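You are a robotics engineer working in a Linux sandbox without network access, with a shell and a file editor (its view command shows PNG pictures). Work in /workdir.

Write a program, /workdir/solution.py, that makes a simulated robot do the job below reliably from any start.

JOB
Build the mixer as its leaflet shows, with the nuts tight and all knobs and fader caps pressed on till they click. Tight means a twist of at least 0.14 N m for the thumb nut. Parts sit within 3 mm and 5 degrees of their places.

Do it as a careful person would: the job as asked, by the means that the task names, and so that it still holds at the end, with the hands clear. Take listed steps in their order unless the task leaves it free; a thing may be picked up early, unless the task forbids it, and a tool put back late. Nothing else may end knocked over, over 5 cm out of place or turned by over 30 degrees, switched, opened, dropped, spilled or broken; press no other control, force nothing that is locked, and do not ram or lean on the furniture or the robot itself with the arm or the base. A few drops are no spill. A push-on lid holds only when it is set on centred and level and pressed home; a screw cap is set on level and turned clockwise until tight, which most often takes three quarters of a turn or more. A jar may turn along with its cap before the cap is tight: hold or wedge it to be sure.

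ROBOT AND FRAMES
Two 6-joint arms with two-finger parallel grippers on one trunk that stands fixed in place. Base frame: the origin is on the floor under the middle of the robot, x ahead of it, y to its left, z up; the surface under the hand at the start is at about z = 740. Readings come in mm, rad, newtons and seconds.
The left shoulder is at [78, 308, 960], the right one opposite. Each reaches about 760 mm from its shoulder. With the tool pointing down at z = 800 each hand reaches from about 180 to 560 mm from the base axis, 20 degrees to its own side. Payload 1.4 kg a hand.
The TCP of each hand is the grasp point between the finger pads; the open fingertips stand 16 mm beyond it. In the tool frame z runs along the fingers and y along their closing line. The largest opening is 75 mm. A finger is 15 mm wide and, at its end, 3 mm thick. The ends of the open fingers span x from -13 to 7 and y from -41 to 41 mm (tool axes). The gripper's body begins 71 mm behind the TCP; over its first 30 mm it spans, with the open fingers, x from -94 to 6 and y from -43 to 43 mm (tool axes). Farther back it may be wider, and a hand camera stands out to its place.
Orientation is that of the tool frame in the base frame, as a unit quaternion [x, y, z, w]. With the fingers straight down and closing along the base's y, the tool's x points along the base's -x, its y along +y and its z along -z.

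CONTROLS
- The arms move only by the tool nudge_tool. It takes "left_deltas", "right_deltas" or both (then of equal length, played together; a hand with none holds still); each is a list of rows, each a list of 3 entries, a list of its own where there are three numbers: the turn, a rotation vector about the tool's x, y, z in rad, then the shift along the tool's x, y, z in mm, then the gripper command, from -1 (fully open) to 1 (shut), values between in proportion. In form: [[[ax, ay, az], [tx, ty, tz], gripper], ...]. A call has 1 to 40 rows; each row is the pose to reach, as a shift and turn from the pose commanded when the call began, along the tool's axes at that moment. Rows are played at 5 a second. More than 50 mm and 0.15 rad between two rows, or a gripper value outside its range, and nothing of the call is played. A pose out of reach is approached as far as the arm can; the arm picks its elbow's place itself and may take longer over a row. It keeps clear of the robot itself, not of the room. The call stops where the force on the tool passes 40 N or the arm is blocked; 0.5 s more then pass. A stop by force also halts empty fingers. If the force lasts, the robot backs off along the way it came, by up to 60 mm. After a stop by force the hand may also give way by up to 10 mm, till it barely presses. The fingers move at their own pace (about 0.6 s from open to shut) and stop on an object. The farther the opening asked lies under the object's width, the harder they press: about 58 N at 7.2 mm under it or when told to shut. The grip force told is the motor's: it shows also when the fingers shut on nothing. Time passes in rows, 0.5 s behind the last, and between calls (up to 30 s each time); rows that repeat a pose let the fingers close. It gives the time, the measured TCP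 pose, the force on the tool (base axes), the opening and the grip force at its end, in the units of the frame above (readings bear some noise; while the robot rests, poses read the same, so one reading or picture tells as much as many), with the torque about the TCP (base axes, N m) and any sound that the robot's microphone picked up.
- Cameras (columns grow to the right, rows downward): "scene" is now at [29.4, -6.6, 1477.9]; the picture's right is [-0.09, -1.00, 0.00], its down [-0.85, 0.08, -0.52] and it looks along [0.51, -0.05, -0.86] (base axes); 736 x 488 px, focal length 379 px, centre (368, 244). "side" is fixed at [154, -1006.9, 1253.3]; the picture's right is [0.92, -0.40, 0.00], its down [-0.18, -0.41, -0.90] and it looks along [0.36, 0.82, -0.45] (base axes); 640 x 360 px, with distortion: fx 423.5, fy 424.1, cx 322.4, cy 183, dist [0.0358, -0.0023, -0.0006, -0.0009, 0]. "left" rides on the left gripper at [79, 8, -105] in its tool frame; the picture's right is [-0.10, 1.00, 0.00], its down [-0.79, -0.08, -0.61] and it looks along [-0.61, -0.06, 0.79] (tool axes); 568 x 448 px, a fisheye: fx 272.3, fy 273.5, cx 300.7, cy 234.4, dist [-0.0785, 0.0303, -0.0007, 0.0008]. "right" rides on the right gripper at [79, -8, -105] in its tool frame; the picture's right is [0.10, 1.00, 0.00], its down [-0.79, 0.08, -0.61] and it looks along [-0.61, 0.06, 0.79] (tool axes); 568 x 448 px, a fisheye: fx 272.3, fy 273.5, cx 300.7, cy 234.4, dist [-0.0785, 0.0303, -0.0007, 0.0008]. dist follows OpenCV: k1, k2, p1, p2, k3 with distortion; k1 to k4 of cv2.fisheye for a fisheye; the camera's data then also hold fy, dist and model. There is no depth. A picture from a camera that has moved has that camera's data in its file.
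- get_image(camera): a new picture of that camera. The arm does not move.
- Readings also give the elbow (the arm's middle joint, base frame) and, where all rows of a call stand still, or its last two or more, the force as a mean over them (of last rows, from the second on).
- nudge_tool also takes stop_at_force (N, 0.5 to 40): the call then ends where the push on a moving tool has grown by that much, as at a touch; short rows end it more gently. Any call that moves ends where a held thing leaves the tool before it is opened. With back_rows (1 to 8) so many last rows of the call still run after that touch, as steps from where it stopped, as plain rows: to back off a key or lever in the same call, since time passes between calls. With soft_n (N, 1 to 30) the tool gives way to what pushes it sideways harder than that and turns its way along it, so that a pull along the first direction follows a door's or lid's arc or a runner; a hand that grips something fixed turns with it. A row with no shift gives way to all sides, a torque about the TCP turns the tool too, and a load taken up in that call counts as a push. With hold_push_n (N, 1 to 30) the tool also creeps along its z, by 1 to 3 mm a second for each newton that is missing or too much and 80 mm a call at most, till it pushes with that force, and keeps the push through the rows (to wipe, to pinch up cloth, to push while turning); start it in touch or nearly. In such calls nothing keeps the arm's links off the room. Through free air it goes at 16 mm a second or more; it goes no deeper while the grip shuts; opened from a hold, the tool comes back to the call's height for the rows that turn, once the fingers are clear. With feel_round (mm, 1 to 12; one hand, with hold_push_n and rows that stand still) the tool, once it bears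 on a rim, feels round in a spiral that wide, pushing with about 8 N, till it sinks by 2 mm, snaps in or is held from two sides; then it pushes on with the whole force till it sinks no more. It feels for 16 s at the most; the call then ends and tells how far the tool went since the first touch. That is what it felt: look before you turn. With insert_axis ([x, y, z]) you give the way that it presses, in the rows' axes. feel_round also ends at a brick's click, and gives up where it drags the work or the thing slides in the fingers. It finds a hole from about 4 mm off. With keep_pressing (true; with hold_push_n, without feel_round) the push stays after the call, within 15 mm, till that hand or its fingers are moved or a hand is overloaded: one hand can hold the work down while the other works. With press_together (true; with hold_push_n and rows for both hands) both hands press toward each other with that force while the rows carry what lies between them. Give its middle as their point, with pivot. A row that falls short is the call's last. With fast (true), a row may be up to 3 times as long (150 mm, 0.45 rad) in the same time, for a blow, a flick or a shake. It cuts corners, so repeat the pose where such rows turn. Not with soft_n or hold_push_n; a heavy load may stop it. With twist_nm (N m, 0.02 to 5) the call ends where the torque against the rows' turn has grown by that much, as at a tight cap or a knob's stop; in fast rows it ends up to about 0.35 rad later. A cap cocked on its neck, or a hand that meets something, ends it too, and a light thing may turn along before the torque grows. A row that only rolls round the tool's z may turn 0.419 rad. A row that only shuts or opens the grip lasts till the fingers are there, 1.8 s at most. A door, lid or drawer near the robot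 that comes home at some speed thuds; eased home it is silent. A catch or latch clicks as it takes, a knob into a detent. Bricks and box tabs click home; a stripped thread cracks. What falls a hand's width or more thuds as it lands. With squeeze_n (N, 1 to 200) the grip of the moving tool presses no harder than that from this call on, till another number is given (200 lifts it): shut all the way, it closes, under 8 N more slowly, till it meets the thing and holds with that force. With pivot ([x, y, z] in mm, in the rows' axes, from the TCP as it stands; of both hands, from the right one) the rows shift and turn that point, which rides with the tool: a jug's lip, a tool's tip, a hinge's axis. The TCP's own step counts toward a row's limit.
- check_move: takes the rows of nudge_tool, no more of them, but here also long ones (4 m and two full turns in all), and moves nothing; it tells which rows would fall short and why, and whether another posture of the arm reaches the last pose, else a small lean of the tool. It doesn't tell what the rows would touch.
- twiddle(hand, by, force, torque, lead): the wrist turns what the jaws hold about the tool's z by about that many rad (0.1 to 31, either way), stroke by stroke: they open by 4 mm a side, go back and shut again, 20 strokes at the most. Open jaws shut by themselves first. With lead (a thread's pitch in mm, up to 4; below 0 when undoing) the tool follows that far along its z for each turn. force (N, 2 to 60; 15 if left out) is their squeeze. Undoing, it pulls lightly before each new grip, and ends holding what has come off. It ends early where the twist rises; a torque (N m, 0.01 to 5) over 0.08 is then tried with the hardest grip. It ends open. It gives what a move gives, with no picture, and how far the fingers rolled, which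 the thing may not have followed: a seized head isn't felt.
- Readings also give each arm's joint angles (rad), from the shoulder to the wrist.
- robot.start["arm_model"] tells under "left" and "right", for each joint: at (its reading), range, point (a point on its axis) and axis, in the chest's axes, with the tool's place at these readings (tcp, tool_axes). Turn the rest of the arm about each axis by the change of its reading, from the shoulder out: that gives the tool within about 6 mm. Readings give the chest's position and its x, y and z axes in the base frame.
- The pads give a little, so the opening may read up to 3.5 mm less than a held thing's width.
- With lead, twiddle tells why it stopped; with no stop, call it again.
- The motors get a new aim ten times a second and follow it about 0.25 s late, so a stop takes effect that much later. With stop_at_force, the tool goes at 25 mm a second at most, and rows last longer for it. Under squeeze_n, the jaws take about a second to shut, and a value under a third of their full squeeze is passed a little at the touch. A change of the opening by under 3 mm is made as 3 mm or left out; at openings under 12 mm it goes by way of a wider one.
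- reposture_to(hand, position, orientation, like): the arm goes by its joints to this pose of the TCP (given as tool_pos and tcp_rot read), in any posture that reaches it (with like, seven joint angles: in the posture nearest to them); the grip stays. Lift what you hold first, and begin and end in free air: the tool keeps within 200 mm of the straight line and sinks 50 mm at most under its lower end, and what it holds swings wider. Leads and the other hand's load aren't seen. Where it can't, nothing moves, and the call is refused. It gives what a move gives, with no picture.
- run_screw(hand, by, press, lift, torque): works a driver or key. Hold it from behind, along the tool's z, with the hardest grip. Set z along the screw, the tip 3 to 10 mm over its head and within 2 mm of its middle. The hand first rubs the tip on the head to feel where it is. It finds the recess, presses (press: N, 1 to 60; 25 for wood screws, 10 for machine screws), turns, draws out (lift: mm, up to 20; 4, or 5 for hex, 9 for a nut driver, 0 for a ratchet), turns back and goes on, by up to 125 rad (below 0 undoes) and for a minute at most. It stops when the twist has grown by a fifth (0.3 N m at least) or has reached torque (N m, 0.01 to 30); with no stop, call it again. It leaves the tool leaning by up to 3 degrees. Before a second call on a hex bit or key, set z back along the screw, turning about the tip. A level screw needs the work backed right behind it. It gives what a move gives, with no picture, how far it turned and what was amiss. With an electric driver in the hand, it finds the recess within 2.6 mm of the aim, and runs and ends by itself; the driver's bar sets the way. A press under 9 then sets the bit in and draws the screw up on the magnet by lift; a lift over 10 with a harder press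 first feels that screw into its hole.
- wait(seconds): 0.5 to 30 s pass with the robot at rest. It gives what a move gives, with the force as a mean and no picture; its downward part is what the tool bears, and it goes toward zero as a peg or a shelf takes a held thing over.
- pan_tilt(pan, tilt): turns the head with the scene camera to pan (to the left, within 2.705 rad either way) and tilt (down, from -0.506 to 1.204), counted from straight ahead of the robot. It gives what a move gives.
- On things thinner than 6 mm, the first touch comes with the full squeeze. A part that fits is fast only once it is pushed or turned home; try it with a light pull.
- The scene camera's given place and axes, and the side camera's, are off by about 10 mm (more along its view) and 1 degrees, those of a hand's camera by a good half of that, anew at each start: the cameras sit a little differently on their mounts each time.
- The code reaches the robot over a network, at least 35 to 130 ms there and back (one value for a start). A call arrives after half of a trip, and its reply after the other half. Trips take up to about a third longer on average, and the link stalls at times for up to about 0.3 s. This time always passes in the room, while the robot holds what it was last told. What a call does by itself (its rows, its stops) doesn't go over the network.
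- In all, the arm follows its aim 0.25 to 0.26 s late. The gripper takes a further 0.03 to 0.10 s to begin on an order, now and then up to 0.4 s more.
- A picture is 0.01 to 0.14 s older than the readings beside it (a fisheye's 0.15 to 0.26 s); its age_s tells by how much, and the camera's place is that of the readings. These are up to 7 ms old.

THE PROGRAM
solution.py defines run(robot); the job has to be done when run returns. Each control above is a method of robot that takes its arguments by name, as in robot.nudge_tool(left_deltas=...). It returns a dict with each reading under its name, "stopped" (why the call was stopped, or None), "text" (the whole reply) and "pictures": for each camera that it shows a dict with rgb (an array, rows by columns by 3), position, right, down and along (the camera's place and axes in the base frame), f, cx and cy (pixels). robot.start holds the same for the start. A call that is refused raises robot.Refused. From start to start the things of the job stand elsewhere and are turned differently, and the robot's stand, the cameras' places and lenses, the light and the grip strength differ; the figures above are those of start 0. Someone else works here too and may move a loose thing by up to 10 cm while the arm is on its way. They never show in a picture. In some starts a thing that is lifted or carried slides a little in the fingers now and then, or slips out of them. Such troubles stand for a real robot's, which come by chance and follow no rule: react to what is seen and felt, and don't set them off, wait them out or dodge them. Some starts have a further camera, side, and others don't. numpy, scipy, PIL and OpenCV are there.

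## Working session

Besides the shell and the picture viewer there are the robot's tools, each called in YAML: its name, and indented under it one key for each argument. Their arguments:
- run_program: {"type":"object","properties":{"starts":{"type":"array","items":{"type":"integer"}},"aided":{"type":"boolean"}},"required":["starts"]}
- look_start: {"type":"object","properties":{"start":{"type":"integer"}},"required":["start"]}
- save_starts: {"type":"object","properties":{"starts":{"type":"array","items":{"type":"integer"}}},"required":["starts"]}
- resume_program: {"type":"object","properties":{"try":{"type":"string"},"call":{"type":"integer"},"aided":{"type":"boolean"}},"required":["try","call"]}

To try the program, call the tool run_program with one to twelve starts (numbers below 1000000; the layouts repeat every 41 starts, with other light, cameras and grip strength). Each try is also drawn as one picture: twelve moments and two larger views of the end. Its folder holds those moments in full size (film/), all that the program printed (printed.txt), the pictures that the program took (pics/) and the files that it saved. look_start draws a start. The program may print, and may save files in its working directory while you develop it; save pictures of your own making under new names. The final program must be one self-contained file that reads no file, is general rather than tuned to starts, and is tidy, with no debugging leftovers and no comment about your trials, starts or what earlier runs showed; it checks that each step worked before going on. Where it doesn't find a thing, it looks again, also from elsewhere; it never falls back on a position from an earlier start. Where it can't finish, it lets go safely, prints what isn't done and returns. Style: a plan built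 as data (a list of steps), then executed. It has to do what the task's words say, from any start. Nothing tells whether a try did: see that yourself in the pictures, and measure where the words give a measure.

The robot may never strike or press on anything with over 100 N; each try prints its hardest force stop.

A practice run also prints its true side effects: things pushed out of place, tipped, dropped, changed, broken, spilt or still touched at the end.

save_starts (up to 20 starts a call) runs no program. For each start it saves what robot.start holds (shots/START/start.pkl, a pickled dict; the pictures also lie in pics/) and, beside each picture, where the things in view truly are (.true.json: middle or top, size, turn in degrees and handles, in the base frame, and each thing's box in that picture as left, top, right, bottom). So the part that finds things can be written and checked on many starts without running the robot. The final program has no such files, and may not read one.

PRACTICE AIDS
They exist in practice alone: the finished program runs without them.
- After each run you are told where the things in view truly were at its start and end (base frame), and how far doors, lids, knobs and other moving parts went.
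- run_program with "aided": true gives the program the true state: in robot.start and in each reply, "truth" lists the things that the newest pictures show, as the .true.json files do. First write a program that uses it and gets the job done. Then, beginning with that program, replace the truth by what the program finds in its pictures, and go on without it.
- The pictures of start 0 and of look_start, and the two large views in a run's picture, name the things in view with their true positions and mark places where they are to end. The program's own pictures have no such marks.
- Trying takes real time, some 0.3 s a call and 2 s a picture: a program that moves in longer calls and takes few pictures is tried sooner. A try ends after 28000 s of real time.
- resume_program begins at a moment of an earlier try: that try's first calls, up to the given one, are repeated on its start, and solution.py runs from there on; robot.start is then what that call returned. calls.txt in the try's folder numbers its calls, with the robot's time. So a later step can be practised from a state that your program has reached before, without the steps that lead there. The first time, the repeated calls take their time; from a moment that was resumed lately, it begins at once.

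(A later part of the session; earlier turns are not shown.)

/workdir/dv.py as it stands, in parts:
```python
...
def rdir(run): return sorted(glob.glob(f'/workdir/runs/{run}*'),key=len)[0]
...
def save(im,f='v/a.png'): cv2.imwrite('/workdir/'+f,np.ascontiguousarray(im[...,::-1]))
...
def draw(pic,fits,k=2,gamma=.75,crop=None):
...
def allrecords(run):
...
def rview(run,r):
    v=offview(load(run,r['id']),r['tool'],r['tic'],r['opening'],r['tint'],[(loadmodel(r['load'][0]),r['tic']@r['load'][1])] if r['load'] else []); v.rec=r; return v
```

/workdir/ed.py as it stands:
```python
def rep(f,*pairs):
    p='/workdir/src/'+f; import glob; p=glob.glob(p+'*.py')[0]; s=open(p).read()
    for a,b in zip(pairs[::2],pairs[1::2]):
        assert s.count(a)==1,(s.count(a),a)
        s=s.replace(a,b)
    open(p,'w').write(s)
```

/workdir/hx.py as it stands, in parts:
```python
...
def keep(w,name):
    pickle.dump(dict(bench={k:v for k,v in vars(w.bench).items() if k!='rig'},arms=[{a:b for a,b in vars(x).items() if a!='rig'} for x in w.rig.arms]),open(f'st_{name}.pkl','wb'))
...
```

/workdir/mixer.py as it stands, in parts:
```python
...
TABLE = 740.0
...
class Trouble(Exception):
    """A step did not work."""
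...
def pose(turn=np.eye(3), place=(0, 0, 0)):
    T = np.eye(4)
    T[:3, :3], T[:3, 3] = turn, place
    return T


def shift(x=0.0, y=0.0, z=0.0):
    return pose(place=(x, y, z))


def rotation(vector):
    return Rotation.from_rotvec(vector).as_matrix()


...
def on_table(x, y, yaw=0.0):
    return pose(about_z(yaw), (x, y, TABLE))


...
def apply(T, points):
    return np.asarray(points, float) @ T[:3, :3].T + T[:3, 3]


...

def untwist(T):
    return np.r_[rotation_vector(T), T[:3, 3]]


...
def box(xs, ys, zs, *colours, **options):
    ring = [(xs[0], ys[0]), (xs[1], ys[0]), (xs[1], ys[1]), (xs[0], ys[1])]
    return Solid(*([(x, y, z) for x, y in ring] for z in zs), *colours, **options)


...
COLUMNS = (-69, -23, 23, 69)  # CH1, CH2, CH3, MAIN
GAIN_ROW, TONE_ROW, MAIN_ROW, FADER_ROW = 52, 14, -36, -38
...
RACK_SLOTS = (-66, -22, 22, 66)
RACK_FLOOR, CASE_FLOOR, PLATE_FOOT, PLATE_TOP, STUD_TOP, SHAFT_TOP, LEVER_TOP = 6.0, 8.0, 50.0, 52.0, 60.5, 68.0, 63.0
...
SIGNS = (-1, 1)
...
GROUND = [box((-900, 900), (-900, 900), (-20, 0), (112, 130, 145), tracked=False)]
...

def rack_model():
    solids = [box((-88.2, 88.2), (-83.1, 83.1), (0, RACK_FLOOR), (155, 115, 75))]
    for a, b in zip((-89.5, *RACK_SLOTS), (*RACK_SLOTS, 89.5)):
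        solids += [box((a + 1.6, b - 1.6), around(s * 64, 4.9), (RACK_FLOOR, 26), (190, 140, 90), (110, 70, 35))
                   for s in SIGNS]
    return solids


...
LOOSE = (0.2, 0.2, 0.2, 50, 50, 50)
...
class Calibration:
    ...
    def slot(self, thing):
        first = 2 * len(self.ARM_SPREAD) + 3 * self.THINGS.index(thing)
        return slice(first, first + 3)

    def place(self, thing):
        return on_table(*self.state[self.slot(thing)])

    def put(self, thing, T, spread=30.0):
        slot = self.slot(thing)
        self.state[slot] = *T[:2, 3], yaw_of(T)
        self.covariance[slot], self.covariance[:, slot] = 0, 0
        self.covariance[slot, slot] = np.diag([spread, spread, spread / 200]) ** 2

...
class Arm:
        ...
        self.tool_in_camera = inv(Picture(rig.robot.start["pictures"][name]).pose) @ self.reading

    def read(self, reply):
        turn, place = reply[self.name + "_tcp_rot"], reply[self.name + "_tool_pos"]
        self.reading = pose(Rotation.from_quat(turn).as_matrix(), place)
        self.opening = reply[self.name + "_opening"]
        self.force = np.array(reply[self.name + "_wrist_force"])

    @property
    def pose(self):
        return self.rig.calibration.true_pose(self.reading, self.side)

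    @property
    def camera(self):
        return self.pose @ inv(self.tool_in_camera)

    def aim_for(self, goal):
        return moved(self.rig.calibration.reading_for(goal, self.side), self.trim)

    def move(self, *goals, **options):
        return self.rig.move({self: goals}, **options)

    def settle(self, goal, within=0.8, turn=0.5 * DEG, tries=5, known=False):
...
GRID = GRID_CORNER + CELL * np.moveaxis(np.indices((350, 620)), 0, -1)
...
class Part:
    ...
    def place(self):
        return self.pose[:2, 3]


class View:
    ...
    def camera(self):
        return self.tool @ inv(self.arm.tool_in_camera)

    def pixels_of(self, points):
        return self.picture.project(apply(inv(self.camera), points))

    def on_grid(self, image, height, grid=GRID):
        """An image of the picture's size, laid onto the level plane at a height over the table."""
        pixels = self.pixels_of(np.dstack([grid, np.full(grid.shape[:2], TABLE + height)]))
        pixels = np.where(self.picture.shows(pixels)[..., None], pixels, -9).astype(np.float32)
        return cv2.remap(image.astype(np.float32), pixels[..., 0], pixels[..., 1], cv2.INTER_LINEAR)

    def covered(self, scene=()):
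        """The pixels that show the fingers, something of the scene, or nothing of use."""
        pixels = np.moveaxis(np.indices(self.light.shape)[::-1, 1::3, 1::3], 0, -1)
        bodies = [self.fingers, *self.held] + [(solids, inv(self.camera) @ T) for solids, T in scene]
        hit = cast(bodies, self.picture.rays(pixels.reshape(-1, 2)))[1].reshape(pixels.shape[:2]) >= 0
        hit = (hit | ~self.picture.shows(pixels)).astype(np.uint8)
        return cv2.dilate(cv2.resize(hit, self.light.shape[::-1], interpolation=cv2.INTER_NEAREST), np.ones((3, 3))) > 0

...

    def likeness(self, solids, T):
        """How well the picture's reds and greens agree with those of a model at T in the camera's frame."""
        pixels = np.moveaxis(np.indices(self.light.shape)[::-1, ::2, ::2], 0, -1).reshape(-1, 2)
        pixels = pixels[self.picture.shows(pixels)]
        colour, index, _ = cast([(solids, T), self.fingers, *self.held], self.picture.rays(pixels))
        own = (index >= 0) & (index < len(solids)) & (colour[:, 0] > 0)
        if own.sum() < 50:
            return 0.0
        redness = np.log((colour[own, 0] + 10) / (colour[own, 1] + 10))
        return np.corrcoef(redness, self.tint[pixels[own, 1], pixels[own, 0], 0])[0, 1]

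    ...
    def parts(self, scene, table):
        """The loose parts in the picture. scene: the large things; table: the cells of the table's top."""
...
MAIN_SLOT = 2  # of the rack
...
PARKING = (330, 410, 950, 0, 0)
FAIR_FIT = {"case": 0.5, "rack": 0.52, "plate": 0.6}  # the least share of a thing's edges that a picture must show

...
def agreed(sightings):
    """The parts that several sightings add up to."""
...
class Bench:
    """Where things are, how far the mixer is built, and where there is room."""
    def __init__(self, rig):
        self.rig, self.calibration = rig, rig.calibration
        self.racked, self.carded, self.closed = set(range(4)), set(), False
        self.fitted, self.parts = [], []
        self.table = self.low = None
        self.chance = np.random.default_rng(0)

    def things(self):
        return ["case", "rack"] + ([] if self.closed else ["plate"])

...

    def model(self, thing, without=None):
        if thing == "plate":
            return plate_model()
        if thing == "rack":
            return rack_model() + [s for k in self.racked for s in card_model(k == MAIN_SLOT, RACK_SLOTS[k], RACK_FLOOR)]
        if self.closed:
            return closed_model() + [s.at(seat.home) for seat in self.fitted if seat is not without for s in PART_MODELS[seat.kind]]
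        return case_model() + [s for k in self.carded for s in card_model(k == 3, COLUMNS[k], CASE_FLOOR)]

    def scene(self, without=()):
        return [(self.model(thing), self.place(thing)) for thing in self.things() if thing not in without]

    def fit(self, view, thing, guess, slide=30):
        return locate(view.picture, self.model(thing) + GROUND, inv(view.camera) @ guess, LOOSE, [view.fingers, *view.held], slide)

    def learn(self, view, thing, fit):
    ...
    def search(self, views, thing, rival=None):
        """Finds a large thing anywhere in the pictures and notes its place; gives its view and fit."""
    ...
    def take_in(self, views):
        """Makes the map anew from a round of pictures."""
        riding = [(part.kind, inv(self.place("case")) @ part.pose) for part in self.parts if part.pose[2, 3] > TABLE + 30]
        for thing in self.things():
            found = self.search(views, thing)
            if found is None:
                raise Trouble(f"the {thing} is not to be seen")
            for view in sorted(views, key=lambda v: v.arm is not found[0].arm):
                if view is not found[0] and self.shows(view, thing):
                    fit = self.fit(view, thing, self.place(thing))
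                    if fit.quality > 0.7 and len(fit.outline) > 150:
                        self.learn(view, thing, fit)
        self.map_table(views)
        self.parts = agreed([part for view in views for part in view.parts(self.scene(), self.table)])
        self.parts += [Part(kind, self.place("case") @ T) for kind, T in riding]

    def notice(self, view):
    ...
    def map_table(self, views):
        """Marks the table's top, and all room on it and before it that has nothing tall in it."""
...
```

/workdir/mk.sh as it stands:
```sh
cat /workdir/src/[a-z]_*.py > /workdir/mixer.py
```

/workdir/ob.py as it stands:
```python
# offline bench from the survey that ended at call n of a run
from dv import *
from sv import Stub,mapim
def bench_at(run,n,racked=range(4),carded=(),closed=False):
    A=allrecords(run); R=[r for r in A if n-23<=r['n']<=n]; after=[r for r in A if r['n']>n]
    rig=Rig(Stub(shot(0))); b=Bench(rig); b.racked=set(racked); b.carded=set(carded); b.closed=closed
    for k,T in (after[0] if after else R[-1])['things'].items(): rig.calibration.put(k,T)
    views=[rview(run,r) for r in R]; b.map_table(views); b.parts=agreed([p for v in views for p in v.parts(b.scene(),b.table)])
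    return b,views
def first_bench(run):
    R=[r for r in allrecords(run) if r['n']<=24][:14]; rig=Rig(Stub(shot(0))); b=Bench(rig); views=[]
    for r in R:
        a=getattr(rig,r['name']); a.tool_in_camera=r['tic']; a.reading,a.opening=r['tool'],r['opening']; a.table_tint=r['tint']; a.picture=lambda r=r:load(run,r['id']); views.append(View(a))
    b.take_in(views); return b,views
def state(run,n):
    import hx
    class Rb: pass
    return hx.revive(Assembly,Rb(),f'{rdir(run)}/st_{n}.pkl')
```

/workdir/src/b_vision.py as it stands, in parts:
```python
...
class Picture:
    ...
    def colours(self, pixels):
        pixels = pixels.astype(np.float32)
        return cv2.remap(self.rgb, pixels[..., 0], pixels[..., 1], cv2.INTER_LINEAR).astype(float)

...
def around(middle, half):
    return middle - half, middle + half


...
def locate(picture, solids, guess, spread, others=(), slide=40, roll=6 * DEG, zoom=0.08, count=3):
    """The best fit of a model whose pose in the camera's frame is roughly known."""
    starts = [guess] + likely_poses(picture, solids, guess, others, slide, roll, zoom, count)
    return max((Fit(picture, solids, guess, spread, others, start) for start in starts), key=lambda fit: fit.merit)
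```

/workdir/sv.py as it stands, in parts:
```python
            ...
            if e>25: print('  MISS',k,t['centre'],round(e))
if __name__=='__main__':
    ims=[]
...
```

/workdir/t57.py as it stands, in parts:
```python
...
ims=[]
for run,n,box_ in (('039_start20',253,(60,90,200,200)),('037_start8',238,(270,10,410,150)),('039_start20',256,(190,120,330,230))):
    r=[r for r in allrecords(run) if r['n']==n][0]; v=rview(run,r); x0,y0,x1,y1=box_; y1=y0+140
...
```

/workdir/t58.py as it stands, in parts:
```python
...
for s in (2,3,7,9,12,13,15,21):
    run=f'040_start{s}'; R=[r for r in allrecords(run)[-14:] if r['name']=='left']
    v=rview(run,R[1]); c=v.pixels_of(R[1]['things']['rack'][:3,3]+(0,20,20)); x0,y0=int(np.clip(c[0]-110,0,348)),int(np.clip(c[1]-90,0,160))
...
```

View /workdir/v/a.png

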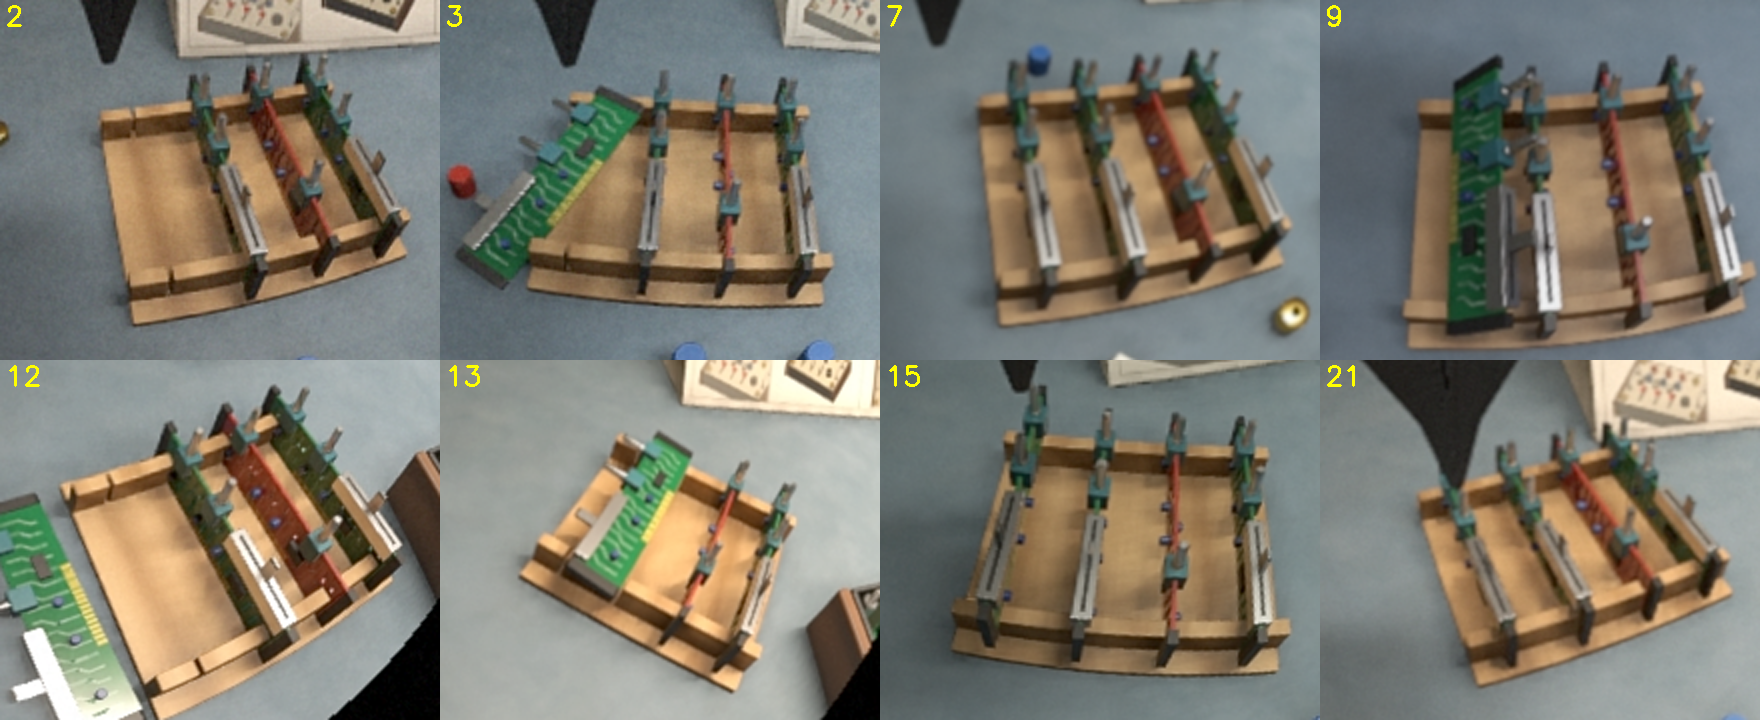

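```bash
cd /workdir; python3 - <<'E'
from ed import rep
rep('e','''"green": (-165, -115, 0.35, 9), "pale": (-85, -25, 0.1, 0.4), "table": (-181, 181, -1, 0.075)}''',
'''"green": (-165, -115, 0.35, 9), "teal": (165, 195, 0.22, 9), "pale": (-85, -25, 0.1, 0.4), "table": (0, 361, -1, 0.075)}''',
'''{name: (a < hue) & (hue < b) & (c < strength)''','''{name: ((hue - a) % 360 < b - a) & (c < strength)''')
rep('c','''def card_model(main, x=0.0, z=0.0):''','''def shaft_rows(main):
    return GAIN_ROW, MAIN_ROW if main else TONE_ROW


def card_marks(main):
    """Points on a card, by the colour that shows there."""
    return {"red" if main else "green": [(0, y, z) for y in range(-66, 67, 12) for z in (10, 16, 22)],
            "yellow": [(0, y, 3) for y in range(-24, 25, 8)],
            "teal": [(0, y + 3 * a, 33 + 3 * b) for y in shaft_rows(main) for a in SIGNS for b in SIGNS]}


def card_model(main, x=0.0, z=0.0):''','''    for y in (GAIN_ROW, MAIN_ROW if main else TONE_ROW):
        solids += [box(around(x, 5.85)''','''    for y in shaft_rows(main):
        solids += [box(around(x, 5.85)''','''hole, flat=True) for y in (GAIN_ROW, MAIN_ROW if main else TONE_ROW)]''','''hole, flat=True) for y in shaft_rows(main)]''',
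'''                   for y in (GAIN_ROW, MAIN_ROW if main else TONE_ROW)]''','''                   for y in shaft_rows(main)]''')
E
sh mk.sh; cat > t59.py <<'E'
from ob import *
import sys,time
def evidence(v,names,scene):
    """For some colours, where the picture shows them though nothing of the scene accounts for it (1), and where it is bare (-1)."""
    known=v.covered(scene); bare=(v.masks["table"]|v.masks["wood"])&~known
    return {n:cv2.GaussianBlur((v.masks[n]&~known)-0.5*bare,(0,0),1.5) for n in names}
def find_card(b,views,main):
    marks,rng=card_marks(main),b.chance; board=next(iter(marks))
    scene=[([s for s in solids if s.colours[0,0]<=s.colours[0,1]+5 or s.colours[0,0]>2.2*s.colours[0,1]],T) for solids,T in b.scene()]
    ev=[(v,evidence(v,marks,scene)) for v in views]
    near=lambda v,e: v.on_grid(e[board]>.5,25)*(b.table)*(norm(GRID-v.camera[:2,3],axis=-1)<450)
    amounts=[near(*x) for x in ev]; order=np.argsort([-a.sum() for a in amounts])[:5]; ev=[ev[k] for k in order]
    weight=sum(amounts[k] for k in order).ravel().astype(float)+1e-9
    def scores(P):
        tot=0
        for n,pts in marks.items():
            W=np.array(pts,float)@np.swapaxes(P[:,:3,:3],1,2)+P[:,None,:3,3]
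            for v,e in ev:
                px=v.pixels_of(W).astype(np.float32); tot=tot+cv2.remap(e[n].astype(np.float32),px[...,0],px[...,1],cv2.INTER_LINEAR).mean(1)*(1 if n==board else .4)
        return tot
    N=20000; P=np.tile(np.eye(4),(N,1,1))
    P[:,:3,:3]=Rotation.from_euler('ZXY',np.c_[rng.uniform(0,360,N),rng.normal(0,8,N),rng.uniform(-110,110,N)],degrees=True).as_matrix()
    P[:,:2,3]=GRID.reshape(-1,2)[rng.choice(len(weight),N,p=weight/weight.sum())]+rng.normal(0,8,(N,2)); P[:,2,3]=TABLE+rng.uniform(0,60,N); P=P@shift(z=-18)
    P=P[np.argsort(-scores(P))[:200]]
    for size in np.geomspace(1,.15,24):
        D=np.tile(np.eye(4),(len(P)*12,1,1)); x=rng.normal(0,size,(len(D),6))*(.12,.4,.12,7,12,7); x[::12]=0
        D[:,:3,:3]=rotation(x[:,:3]); D[:,:3,3]=x[:,3:]
        Q=np.repeat(P,12,0)@shift(z=18)@D@shift(z=-18); s=scores(Q).reshape(-1,12); P=Q.reshape(-1,12,4,4)[np.arange(len(P)),s.argmax(1)]
    s=s.max(1); corners=[(0,-80,0),(0,80,0),(0,0,60)]; out=[]
    for k in np.argsort(-s):
        if len(out)<4 and all(norm(apply(P[k],corners)-apply(T,corners),axis=1).max()>15 for T,_ in out): out.append((P[k],s[k]))
    res=[]
    for T,sc in out:
        fits=[]
        for v,e in ev[:3]:
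            others=[v.fingers]+[(so,inv(v.camera)@X) for so,X in b.scene()+[(GROUND,on_table(0,0))]]
            f=locate(v.picture,card_model(main),inv(v.camera)@T,(.1,.2,.1,6,6,6),others,8,0,0,1); fits.append((v,f))
        res.append((sc,T,fits))
    return res
def desc(T):
    e=Rotation.from_matrix(T[:3,:3]).as_euler('ZXY',degrees=True); return f'{apply(T,(0,0,30)).round(0)} yaw,pitch,roll {e.round(0)}'
def sample(run):
    if run.startswith('040'): w=state(run,'drop'); R=allrecords(run)[-14:]
    else:
        n0,n,gone={'039_start20':(231,270,3),'037_start8':(220,255,1)}[run]; w=state(run,n0); w.bench.racked.discard(gone); R=[r for r in allrecords(run) if n-23<=r['n']<=n]
    return w,[rview(run,r) for r in R]
RUNS=[f'040_start{s}' for s in (2,3,7,9,12,13,15,21)]+['039_start20','037_start8']
if __name__=='__main__':
  ims=[]
  for run in RUNS:
    w,views=sample(run); t=time.process_time(); res=find_card(w.bench,views,False); print(run,'%.1fs'%(time.process_time()-t))
    for sc,T,fits in res: print('   %.2f'%sc,desc(T),' '.join('%.2f/%d'%(f.quality,len(f.outline)) for v,f in fits if hasattr(f,'outline')))
    v,f=max(res[0][2],key=lambda x:x[1].merit); im=draw(v.picture,[f],3,crop=15); k=360/max(im.shape[:2]); im=cv2.resize(im,None,fx=k,fy=k); c=np.zeros((362,362,3),np.uint8); c[:im.shape[0],:im.shape[1]]=im; ims.append(c)
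  save(np.vstack([np.hstack(ims[:5]),np.hstack(ims[5:])]))
E
python3 t59.py
```

```text
040_start2 2.5s
   2.20 [636. 341. 785.] yaw,pitch,roll [-57. -33.   7.] 0.50/46 0.46/46 0.51/41
   2.19 [648. 350. 775.] yaw,pitch,roll [-58. -33.   6.] 0.49/43 0.48/44 0.45/40
   2.18 [649. 350. 775.] yaw,pitch,roll [125.  32. -10.] 0.30/33 0.39/33 0.42/43
   2.07 [660. 358. 766.] yaw,pitch,roll [-58. -33.   8.] 0.53/40 0.53/32 0.57/37
040_start3 2.5s
   5.76 [602. 470. 762.] yaw,pitch,roll [-115.    9.  -87.] 0.73/99 0.77/141 0.67/61
   5.66 [599. 471. 763.] yaw,pitch,roll [-122.   15.  -84.] 0.72/100 0.77/141 0.67/58
   5.56 [604. 471. 763.] yaw,pitch,roll [-111.    1.  -74.] 0.72/100 0.73/152 0.58/60
   5.30 [604. 475. 758.] yaw,pitch,roll [-120.   13.  -70.] 0.52/104 0.63/116 0.68/59
040_start7 2.5s
   2.79 [619. 349. 785.] yaw,pitch,roll [-54. -32.  25.] 0.31/48 0.43/44 0.44/45
   2.78 [626. 382. 754.] yaw,pitch,roll [127.  31.  88.] 0.22/32 0.45/29 0.38/37
   2.74 [636. 362. 772.] yaw,pitch,roll [128.  32. -27.] 0.26/42 0.32/37 0.29/41
   2.65 [629. 357. 778.] yaw,pitch,roll [-54. -32.  23.] 0.34/50 0.24/46 0.30/44
040_start9 2.5s
   3.79 [492. 429. 788.] yaw,pitch,roll [-83.  -1.  37.] 0.73/197 0.69/139 0.68/135
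   3.58 [493. 430. 783.] yaw,pitch,roll [-84.   7.  36.] 0.73/196 0.68/133 0.68/130
   3.23 [500. 433. 782.] yaw,pitch,roll [-82.  -6.  31.] 0.72/196 0.39/114 0.32/117
   3.22 [570. 446. 754.] yaw,pitch,roll [111.  48. -41.] 0.28/61 0.38/45 0.34/47
040_start12 2.5s
   7.03 [493. 381. 750.] yaw,pitch,roll [-74.  -5. -78.] 0.73/93 0.80/154 0.79/100
   6.43 [487. 375. 759.] yaw,pitch,roll [-72.  -9. -59.] 0.74/104 0.80/154 0.76/102
   6.14 [493. 377. 758.] yaw,pitch,roll [-67. -14. -46.] 0.33/86 0.32/123 0.52/84
   5.84 [494. 380. 752.] yaw,pitch,roll [-71. -10. -34.] 0.54/81 0.30/89 0.43/96
040_start13 2.4s
   7.59 [632. 270. 780.] yaw,pitch,roll [-124.   -2.  -70.] 0.80/110 0.76/85 0.81/81
   7.33 [636. 273. 774.] yaw,pitch,roll [-130.    5.  -76.] 0.79/119 0.74/91 0.80/83
   6.99 [636. 269. 777.] yaw,pitch,roll [-115.   -7.  -75.] 0.81/111 0.78/85 0.79/81
   6.68 [626. 265. 788.] yaw,pitch,roll [-117.   -7.  -32.] 0.55/126 0.40/127 0.39/126
040_start15 2.4s
   4.14 [582. 417. 794.] yaw,pitch,roll [-104.    3.    8.] 0.89/153 0.87/121 0.80/106
   3.77 [586. 415. 796.] yaw,pitch,roll [-97.  -5.   6.] 0.89/151 0.86/122 0.82/107
   3.44 [632. 426. 772.] yaw,pitch,roll [113.  35. 114.] 0.31/39 0.33/40 0.43/53
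   3.36 [645. 412. 787.] yaw,pitch,roll [114.  33. -19.] 0.31/58 0.29/59 0.37/62
040_start21 2.5s
   0.79 [631. 411. 780.] yaw,pitch,roll [-73.  -2.   5.] 0.63/95 0.67/87 0.66/108
   0.70 [677. 420. 785.] yaw,pitch,roll [-47. -27.  26.] 0.46/26 0.48/25 0.29/89
   0.69 [679. 451. 759.] yaw,pitch,roll [135.  24.  74.] 0.39/31 0.27/30 0.20/88
   0.68 [682. 426. 781.] yaw,pitch,roll [132.  26. -27.] 0.37/35 0.34/38 0.24/89
039_start20 2.5s
   7.46 [642. 217. 749.] yaw,pitch,roll [-70.  -1.  86.] 0.62/112 0.64/106 0.63/126
   7.12 [640. 218. 755.] yaw,pitch,roll [-73.  -7.  69.] 0.62/113 0.63/107 0.62/126
   6.38 [631. 219. 760.] yaw,pitch,roll [-71.  -7.  52.] 0.36/80 0.30/97 0.62/127
   6.34 [635. 217. 735.] yaw,pitch,roll [-71.  -8. 115.] 0.53/34 0.50/92 0.74/73
037_start8 2.5s
   7.53 [530. 431. 774.] yaw,pitch,roll [-90.  -4. -85.] 0.78/186 0.78/97 0.84/75
   6.96 [531. 434. 766.] yaw,pitch,roll [-93.   4. -94.] 0.78/184 0.78/99 0.84/76
   6.85 [525. 428. 782.] yaw,pitch,roll [-86. -11. -63.] 0.78/186 0.78/97 0.44/85
   6.25 [527. 431. 767.] yaw,pitch,roll [92.  2. 98.] 0.48/210 0.58/97 0.63/76
```

View /workdir/v/a.png

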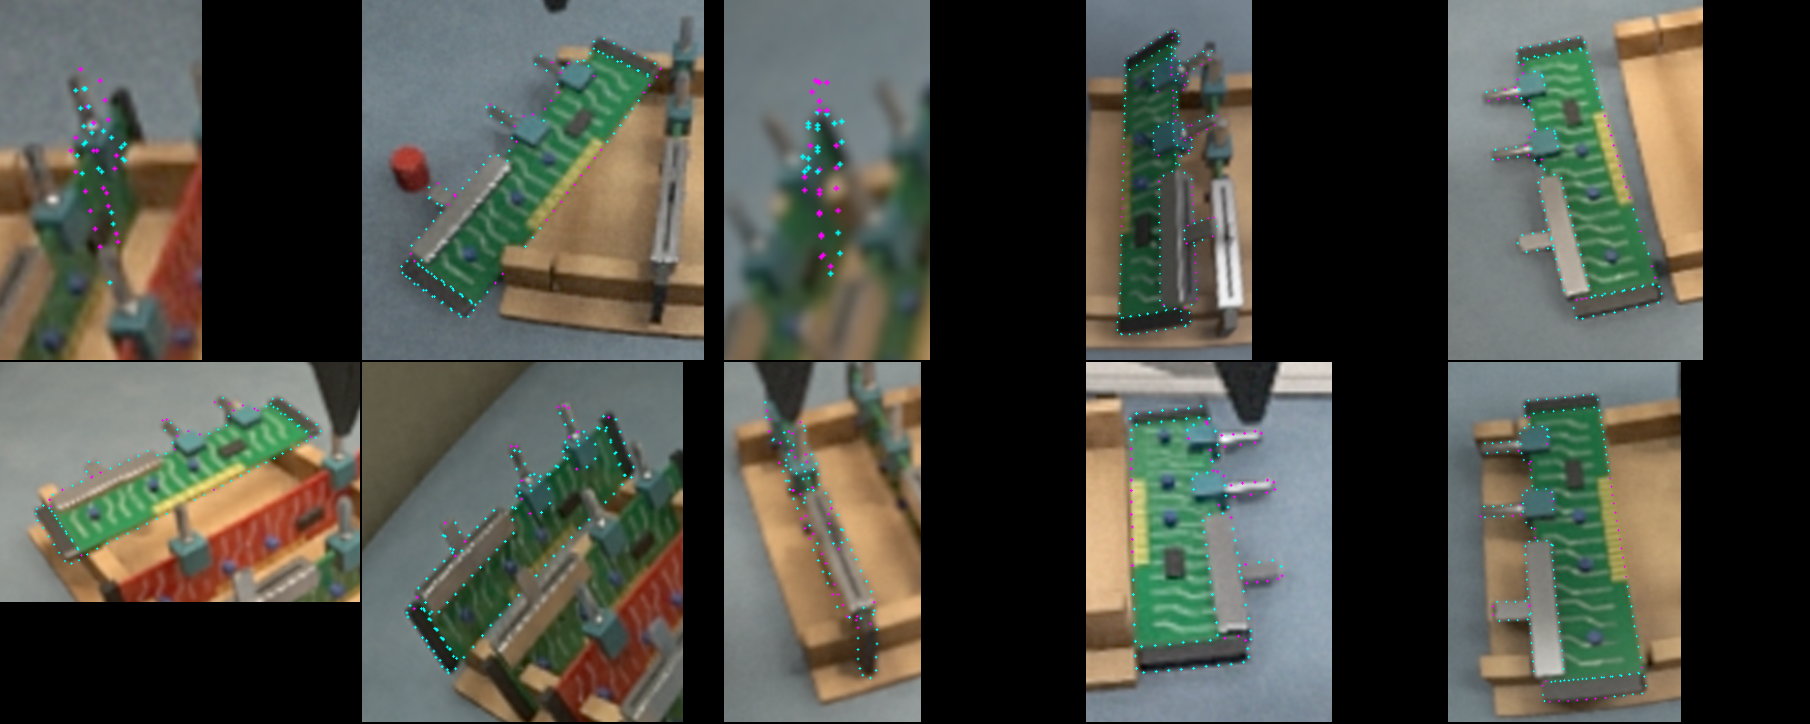

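```bash
cd /workdir; python3 - <<'E'
from ed import rep
rep('c','''def rack_model():''','''def stray_model(main):
    """A card that is in no slot shows its gold contacts, too."""
    return card_model(main) + [box(around(0, 1.3), (-28, 28), (0, 6), (190, 175, 80), (190, 175, 80))]


def rack_model():''')
rep('e','''    def likeness(self, solids, T):''','''    def evidence(self, tints, scene):
        """For each tint an image that is high where it shows beside a scene's things, and low where table or rack is bare."""
        free = ~self.covered(scene)
        bare = self.masks["table"] | self.masks["wood"]
        return {tint: cv2.GaussianBlur(((self.masks[tint] - 0.5 * bare) * free).astype(np.float32), (0, 0), 1.5) for tint in tints}

    def likeness(self, solids, T):''')
rep('f','''        self.table = self.low = None
''','''        self.table = self.low = None
        self.stray = None  # the pose of a card that is neither in the rack nor fitted
''','''    def model(self, thing, without=None):
        if thing == "plate":
''','''    @property
    def main_is_out(self):
        return MAIN_SLOT not in self.racked and 3 not in self.carded

    def model(self, thing, without=None):
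        if thing == "plate":
''','''        return [(self.model(thing), self.place(thing)) for thing in self.things() if thing not in without]
''','''        strays = [] if self.stray is None or "card" in without else [(stray_model(self.main_is_out), self.stray)]
        return [(self.model(thing), self.place(thing)) for thing in self.things() if thing not in without] + strays
''','''        return locate(view.picture, self.model(thing) + GROUND, inv(view.camera) @ guess, LOOSE, [view.fingers, *view.held], slide)
''','''        others = [view.fingers, *view.held] + [(solids, inv(view.camera) @ T) for solids, T in self.scene(self.things())]
        return locate(view.picture, self.model(thing) + GROUND, inv(view.camera) @ guess, LOOSE, others, slide)

    def fit_stray(self, view, guess, slide=8):
        others = [(solids, inv(view.camera) @ T) for solids, T in self.scene(["card"]) + [(GROUND, on_table(0, 0))]]
        return locate(view.picture, stray_model(self.main_is_out), inv(view.camera) @ guess, (0.1, 0.15, 0.1, 6, 6, 6),
                      [view.fingers, *others], slide, 0, 0, 2)

    def likely_strays(self, views):
        """The views that show most of a stray card's colours, and poses of it that climbed towards those colours."""
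        marks = card_marks(self.main_is_out)
        board = next(iter(marks))
        scene = [([s for s in solids if not 1.1 < s.colours[0, 0] / s.colours[0, 1] < 2], T) for solids, T in self.scene()]
        images = {view: view.evidence(marks, scene) for view in views}
        areas = {view: view.on_grid(images[view][board] > 0.5, 25) * self.table * (norm(GRID - view.camera[:2, 3], axis=-1) < 450)
                 for view in views}
        views = sorted(views, key=lambda view: -areas[view].sum())[:5]
        likelihood = sum(areas[view] for view in views).ravel().astype(float) + 1e-9

        def scores(poses):
            total = 0
            for (tint, points), view in itertools.product(marks.items(), views):
                pixels = view.pixels_of((poses @ np.c_[points, np.ones(len(points))].T)[:, :3].swapaxes(1, 2)).astype(np.float32)
                total += cv2.remap(images[view][tint], pixels, None, cv2.INTER_LINEAR).mean(1) * (1 if tint == board else 0.4)
            return total

        count, middle = 20000, shift(z=18)
        places = GRID.reshape(-1, 2)[self.chance.choice(len(likelihood), count, p=likelihood / likelihood.sum())]
        turns = Rotation.from_euler("ZXY", self.chance.uniform(-1, 1, (count, 3)) * (180, 15, 110), degrees=True)
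        poses = twists(np.c_[turns.as_rotvec(), places, TABLE + self.chance.uniform(0, 60, count)]) @ inv(middle)
        poses = poses[np.argsort(-scores(poses))[:200]]
        for size in np.geomspace(1, 0.15, 24):
            steps = self.chance.normal(0, size, (12, len(poses), 6)) * (0.12, 0.4, 0.12, 7, 12, 7)
            steps[0] = 0
            trials = poses @ middle @ twists(steps) @ inv(middle)
            poses = trials[scores(trials.reshape(-1, 4, 4)).reshape(12, -1).argmax(0), np.arange(len(poses))]
        distinct = []
        for T in poses[np.argsort(-scores(poses))]:
            if len(distinct) < 5 and all(abs(apply(T - other, [(0, -80, 0), (0, 80, 0), (0, 0, 60)])).max() > 14 for other in distinct):
                distinct.append(T)
        return views[:3], distinct

    def find_stray(self, views):
        """The pose of the missing card, be it fallen over or back in a slot."""
        views, guesses = self.likely_strays(views)
        guesses += [self.place("rack") @ shift(x, 0, RACK_FLOOR) for k, x in enumerate(RACK_SLOTS) if k not in self.racked]
        guesses += [self.place("case") @ shift(COLUMNS[len(self.carded)], 0, CASE_FLOOR)]
        trials = []
        for guess in guesses:
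            fits = {view: self.fit_stray(view, guess) for view in views}
            best = max(views, key=lambda view: fits[view].merit)
            trials.append((sum(max(fit.quality - 0.35, 0) * fit.merit for fit in fits.values()), fits[best], best))
        _, fit, view = max(trials, key=lambda trial: trial[0])
        if fit.quality < FAIR_FIT["card"]:
            raise Trouble("the missing card is not to be seen")
        return view.camera @ fit.pose
''','''"plate": 0.6}''','''"plate": 0.6, "card": 0.52}''',
'''        for thing in self.things():
            found = self.search(views, thing)
''','''        self.stray = None
        for thing in self.things():
            found = self.search(views, thing)
''','''        self.map_table(views)
''','''        self.map_table(views)
        if len(self.racked) + len(self.carded) < len(COLUMNS):
            self.stray = self.find_stray(views)
''')
rep('a','''def untwist(T):''','''def twists(xs):
    poses = np.zeros(xs.shape[:-1] + (4, 4))
    poses[..., :3, :3], poses[..., :3, 3], poses[..., 3, 3] = rotation(xs.reshape(-1, 6)[:, :3]).reshape(*xs.shape[:-1], 3, 3), xs[..., 3:], 1
    return poses


def untwist(T):''')
E
sh mk.sh; cat > t60.py <<'E'
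from t59 import *
out={}
for run in RUNS:
    w,views=sample(run); b=w.bench; t=time.process_time(); b.stray=None
    if not run.startswith('040'):
        for k,T in allrecords(run)[-1]['things'].items(): b.calibration.put(k,T)
        b.map_table(views)
    of=Bench.fit_stray; log=[]
    def fs(s,v,g,*a): f=of(s,v,g,*a); log.append('%.2f/%d'%(f.quality,len(getattr(f,'outline',[])))); return f
    Bench.fit_stray=fs; b.stray=b.find_stray(views); Bench.fit_stray=of
    b.parts=agreed([p for v in views for p in v.parts(b.scene(),b.table)])
    print(run,'%.1fs'%(time.process_time()-t),desc(b.stray),len(b.parts)); print('   ',' | '.join(' '.join(log[k:k+3]) for k in range(0,len(log),3)))
    import hx,os; hx.keep(w,'tmp'); os.rename('st_tmp.pkl',f'{rdir(run)}/st_found.pkl')
E
python3 t60.py
```

```text
040_start2 5.3s [593. 344. 774.] yaw,pitch,roll [-87.   0.   0.] 16
    0.31/51 0.44/48 0.51/49 | 0.51/39 0.32/37 0.38/40 | 0.53/38 0.35/34 0.59/34 | 0.34/29 0.36/33 0.40/35 | 0.45/38 0.44/34 0.68/34 | 0.27/96 0.25/83 0.21/86 | 0.77/120 0.77/107 0.64/107 | 0.29/200 0.33/133 0.33/85
040_start3 5.0s [604. 472. 757.] yaw,pitch,roll [-117.   10.  -86.] 16
    0.73/129 0.79/178 0.79/94 | 0.62/97 0.79/179 0.74/101 | 0.70/124 0.78/179 0.81/93 | 0.74/129 0.80/178 0.80/97 | 0.45/163 0.61/151 0.47/106 | 0.25/110 0.23/124 0.21/131 | 0.22/125 0.00/0 0.26/151
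040_start7 5.2s [578. 360. 775.] yaw,pitch,roll [-93.   0.   2.] 15
    0.33/43 0.44/45 0.39/33 | 0.33/46 0.31/35 0.29/41 | 0.22/32 0.21/29 0.36/36 | 0.30/50 0.35/46 0.28/43 | 0.26/46 0.22/36 0.33/36 | 0.79/123 0.77/106 0.67/113 | 0.32/128 0.22/146 0.35/66
040_start9 4.9s [493. 424. 788.] yaw,pitch,roll [-82.   0.  45.] 15
    0.73/211 0.66/148 0.66/146 | 0.72/210 0.66/144 0.65/142 | 0.72/211 0.65/144 0.65/141 | 0.23/90 0.37/41 0.29/55 | 0.25/69 0.44/32 0.35/54 | 0.21/136 0.38/123 0.28/117 | 0.00/0 0.26/87 0.16/121
040_start12 4.9s [489. 381. 749.] yaw,pitch,roll [-77.  -0. -88.] 15
    0.75/115 0.89/175 0.78/125 | 0.37/104 0.86/175 0.79/126 | 0.39/89 0.30/105 0.55/104 | 0.29/147 0.33/171 0.35/113 | 0.32/72 0.29/103 0.42/76 | 0.27/128 0.11/135 0.25/157 | 0.40/82 0.28/104 0.34/122
040_start13 5.4s [634. 273. 774.] yaw,pitch,roll [-126.    0.  -82.] 15
    0.84/144 0.78/111 0.79/103 | 0.83/145 0.76/112 0.76/105 | 0.81/156 0.73/109 0.76/107 | 0.33/165 0.34/117 0.33/130 | 0.66/130 0.75/110 0.60/91 | 0.29/126 0.32/95 0.34/110 | 0.33/215 0.36/163 0.35/159 | 0.21/130 0.31/135 0.37/140
040_start15 6.3s [581. 419. 796.] yaw,pitch,roll [-104.    0.    1.] 16
    0.88/161 0.84/126 0.79/119 | 0.87/163 0.82/124 0.80/119 | 0.36/50 0.22/49 0.36/55 | 0.29/62 0.30/47 0.33/67 | 0.42/133 0.49/117 0.44/124 | 0.86/163 0.82/125 0.77/119 | 0.38/133 0.36/83 0.29/145
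040_start21 5.2s [633. 417. 775.] yaw,pitch,roll [-76.  -0.   2.] 15
    0.63/107 0.67/97 0.59/111 | 0.64/103 0.69/91 0.47/105 | 0.43/35 0.47/30 0.18/91 | 0.46/39 0.52/33 0.23/98 | 0.21/38 0.32/28 0.18/94 | 0.67/104 0.68/96 0.54/107 | 0.32/139 0.34/123 0.46/24
039_start20 5.9s [641. 217. 746.] yaw,pitch,roll [-69.   0.  90.] 15
    0.69/126 0.69/118 0.71/143 | 0.36/83 0.69/118 0.52/90 | 0.71/69 0.66/121 0.74/104 | 0.42/74 0.39/82 0.41/96 | 0.30/64 0.32/88 0.30/107 | 0.25/71 0.26/81 0.18/129 | 0.27/93 0.20/88 0.17/103 | 0.21/84 0.21/87 0.13/127 | 0.30/127 0.23/176 0.30/56
037_start8 5.9s [529. 431. 771.] yaw,pitch,roll [-91.  -2. -90.] 17
    0.87/200 0.82/128 0.89/102 | 0.53/215 0.70/128 0.75/100 | 0.19/197 0.37/139 0.32/143 | 0.28/140 0.36/111 0.34/99 | 0.30/169 0.45/114 0.42/91 | 0.45/136 0.47/94 0.40/83 | 0.25/150 0.24/150 0.29/138 | 0.00/0 0.24/130 0.30/187
```

```bash
cd /workdir; cat > t61.py <<'E'
from t59 import *
ims=[]
for run in ('040_start12','039_start20'):
    w,views=sample(run); w=state(run,'found'); b=w.bench
    for v in views:
        if v.rec['name']!='left': continue
        f=b.fit_stray(v,b.stray)
        if f.quality>.55:
            T=v.camera@f.pose; print(run,'%.2f'%f.quality,len(f.outline),desc(T),(apply(T,[(0,0,0),(0,0,60)])[:,2]-TABLE).round(1),'dist',norm(f.pose[:3,3]).round())
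            if run=='040_start12':
                im=draw(v.picture,[f],4,crop=10); k=520/max(im.shape[:2]); im=cv2.resize(im,None,fx=k,fy=k); c=np.zeros((522,522,3),np.uint8); c[:im.shape[0],:im.shape[1]]=im; ims.append(c)
    print([t for t in views[0].rec['truth'] if t['name']=='channel card'])
save(np.hstack(ims[:3]))
E
python3 t61.py
```

```text
040_start12 0.76 101 [488. 383. 749.] yaw,pitch,roll [-77.   0. -89.] [8.3 9. ] dist 393.0
040_start12 0.75 212 [491. 382. 747.] yaw,pitch,roll [-77.   0. -90.] [7.1 6.8] dist 303.0
040_start12 0.89 175 [489. 381. 750.] yaw,pitch,roll [-77.  -0. -89.] [ 8.8 10.3] dist 351.0
040_start12 0.88 151 [490. 380. 749.] yaw,pitch,roll [-77.  -0. -88.] [ 7.9 10.2] dist 319.0
040_start12 0.78 124 [489. 380. 747.] yaw,pitch,roll [-76.   0. -89.] [6.7 7.3] dist 371.0
040_start12 0.75 116 [488. 378. 747.] yaw,pitch,roll [-76.   0. -89.] [6.2 7.2] dist 427.0
040_start12 0.78 69 [490. 378. 748.] yaw,pitch,roll [-77.   0. -89.] [6.8 8.2] dist 432.0
[{'name': 'channel card', 'centre': [514.0, 351.0, 746.0], 'size': [12.0, 160.0, 60.0], 'yaw': -171.0, 'tilt': 90, 'foot_top_z': [739.0, 753.0]}, {'name': 'channel card', 'centre': [534.0, 157.0, 776.0], 'size': [12.0, 160.0, 60.0], 'yaw': -85.0, 'tilt': 0, 'foot_top_z': [746.0, 806.0]}, {'name': 'channel card', 'centre': [526.0, 245.0, 776.0], 'size': [12.0, 160.0, 60.0], 'yaw': -85.0, 'tilt': 0, 'foot_top_z': [746.0, 806.0]}]
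039_start20 0.82 82 [639. 219. 746.] yaw,pitch,roll [-70.   0.  90.] [6.2 6.7] dist 487.0
039_start20 0.82 67 [641. 222. 738.] yaw,pitch,roll [-66.   5. 110.] [  8.2 -12. ] dist 392.0
039_start20 0.73 109 [641. 219. 747.] yaw,pitch,roll [-69.   1.  90.] [6.9 6.9] dist 429.0
039_start20 0.71 113 [642. 216. 746.] yaw,pitch,roll [-69.   1.  91.] [6.7 5.7] dist 391.0
039_start20 0.71 143 [640. 217. 746.] yaw,pitch,roll [-69.   0.  90.] [6.5 6.3] dist 347.0
039_start20 0.69 118 [639. 215. 747.] yaw,pitch,roll [-70.   0.  90.] [7.1 7.5] dist 456.0
039_start20 0.67 126 [639. 214. 748.] yaw,pitch,roll [-69.   0.  89.] [8.1 8.8] dist 465.0
[{'name': 'channel card', 'centre': [397.0, 77.0, 778.0], 'size': [12.0, 160.0, 60.0], 'yaw': -87.0, 'tilt': 0, 'foot_top_z': [748.0, 808.0]}, {'name': 'channel card', 'centre': [629.0, 219.0, 746.0], 'size': [12.0, 160.0, 60.0], 'yaw': 21.0, 'tilt': 90, 'foot_top_z': [739.0, 753.0]}, {'name': 'channel card', 'centre': [400.0, 30.0, 778.0], 'size': [12.0, 160.0, 60.0], 'yaw': -88.0, 'tilt': 0, 'foot_top_z': [748.0, 808.0]}]
```

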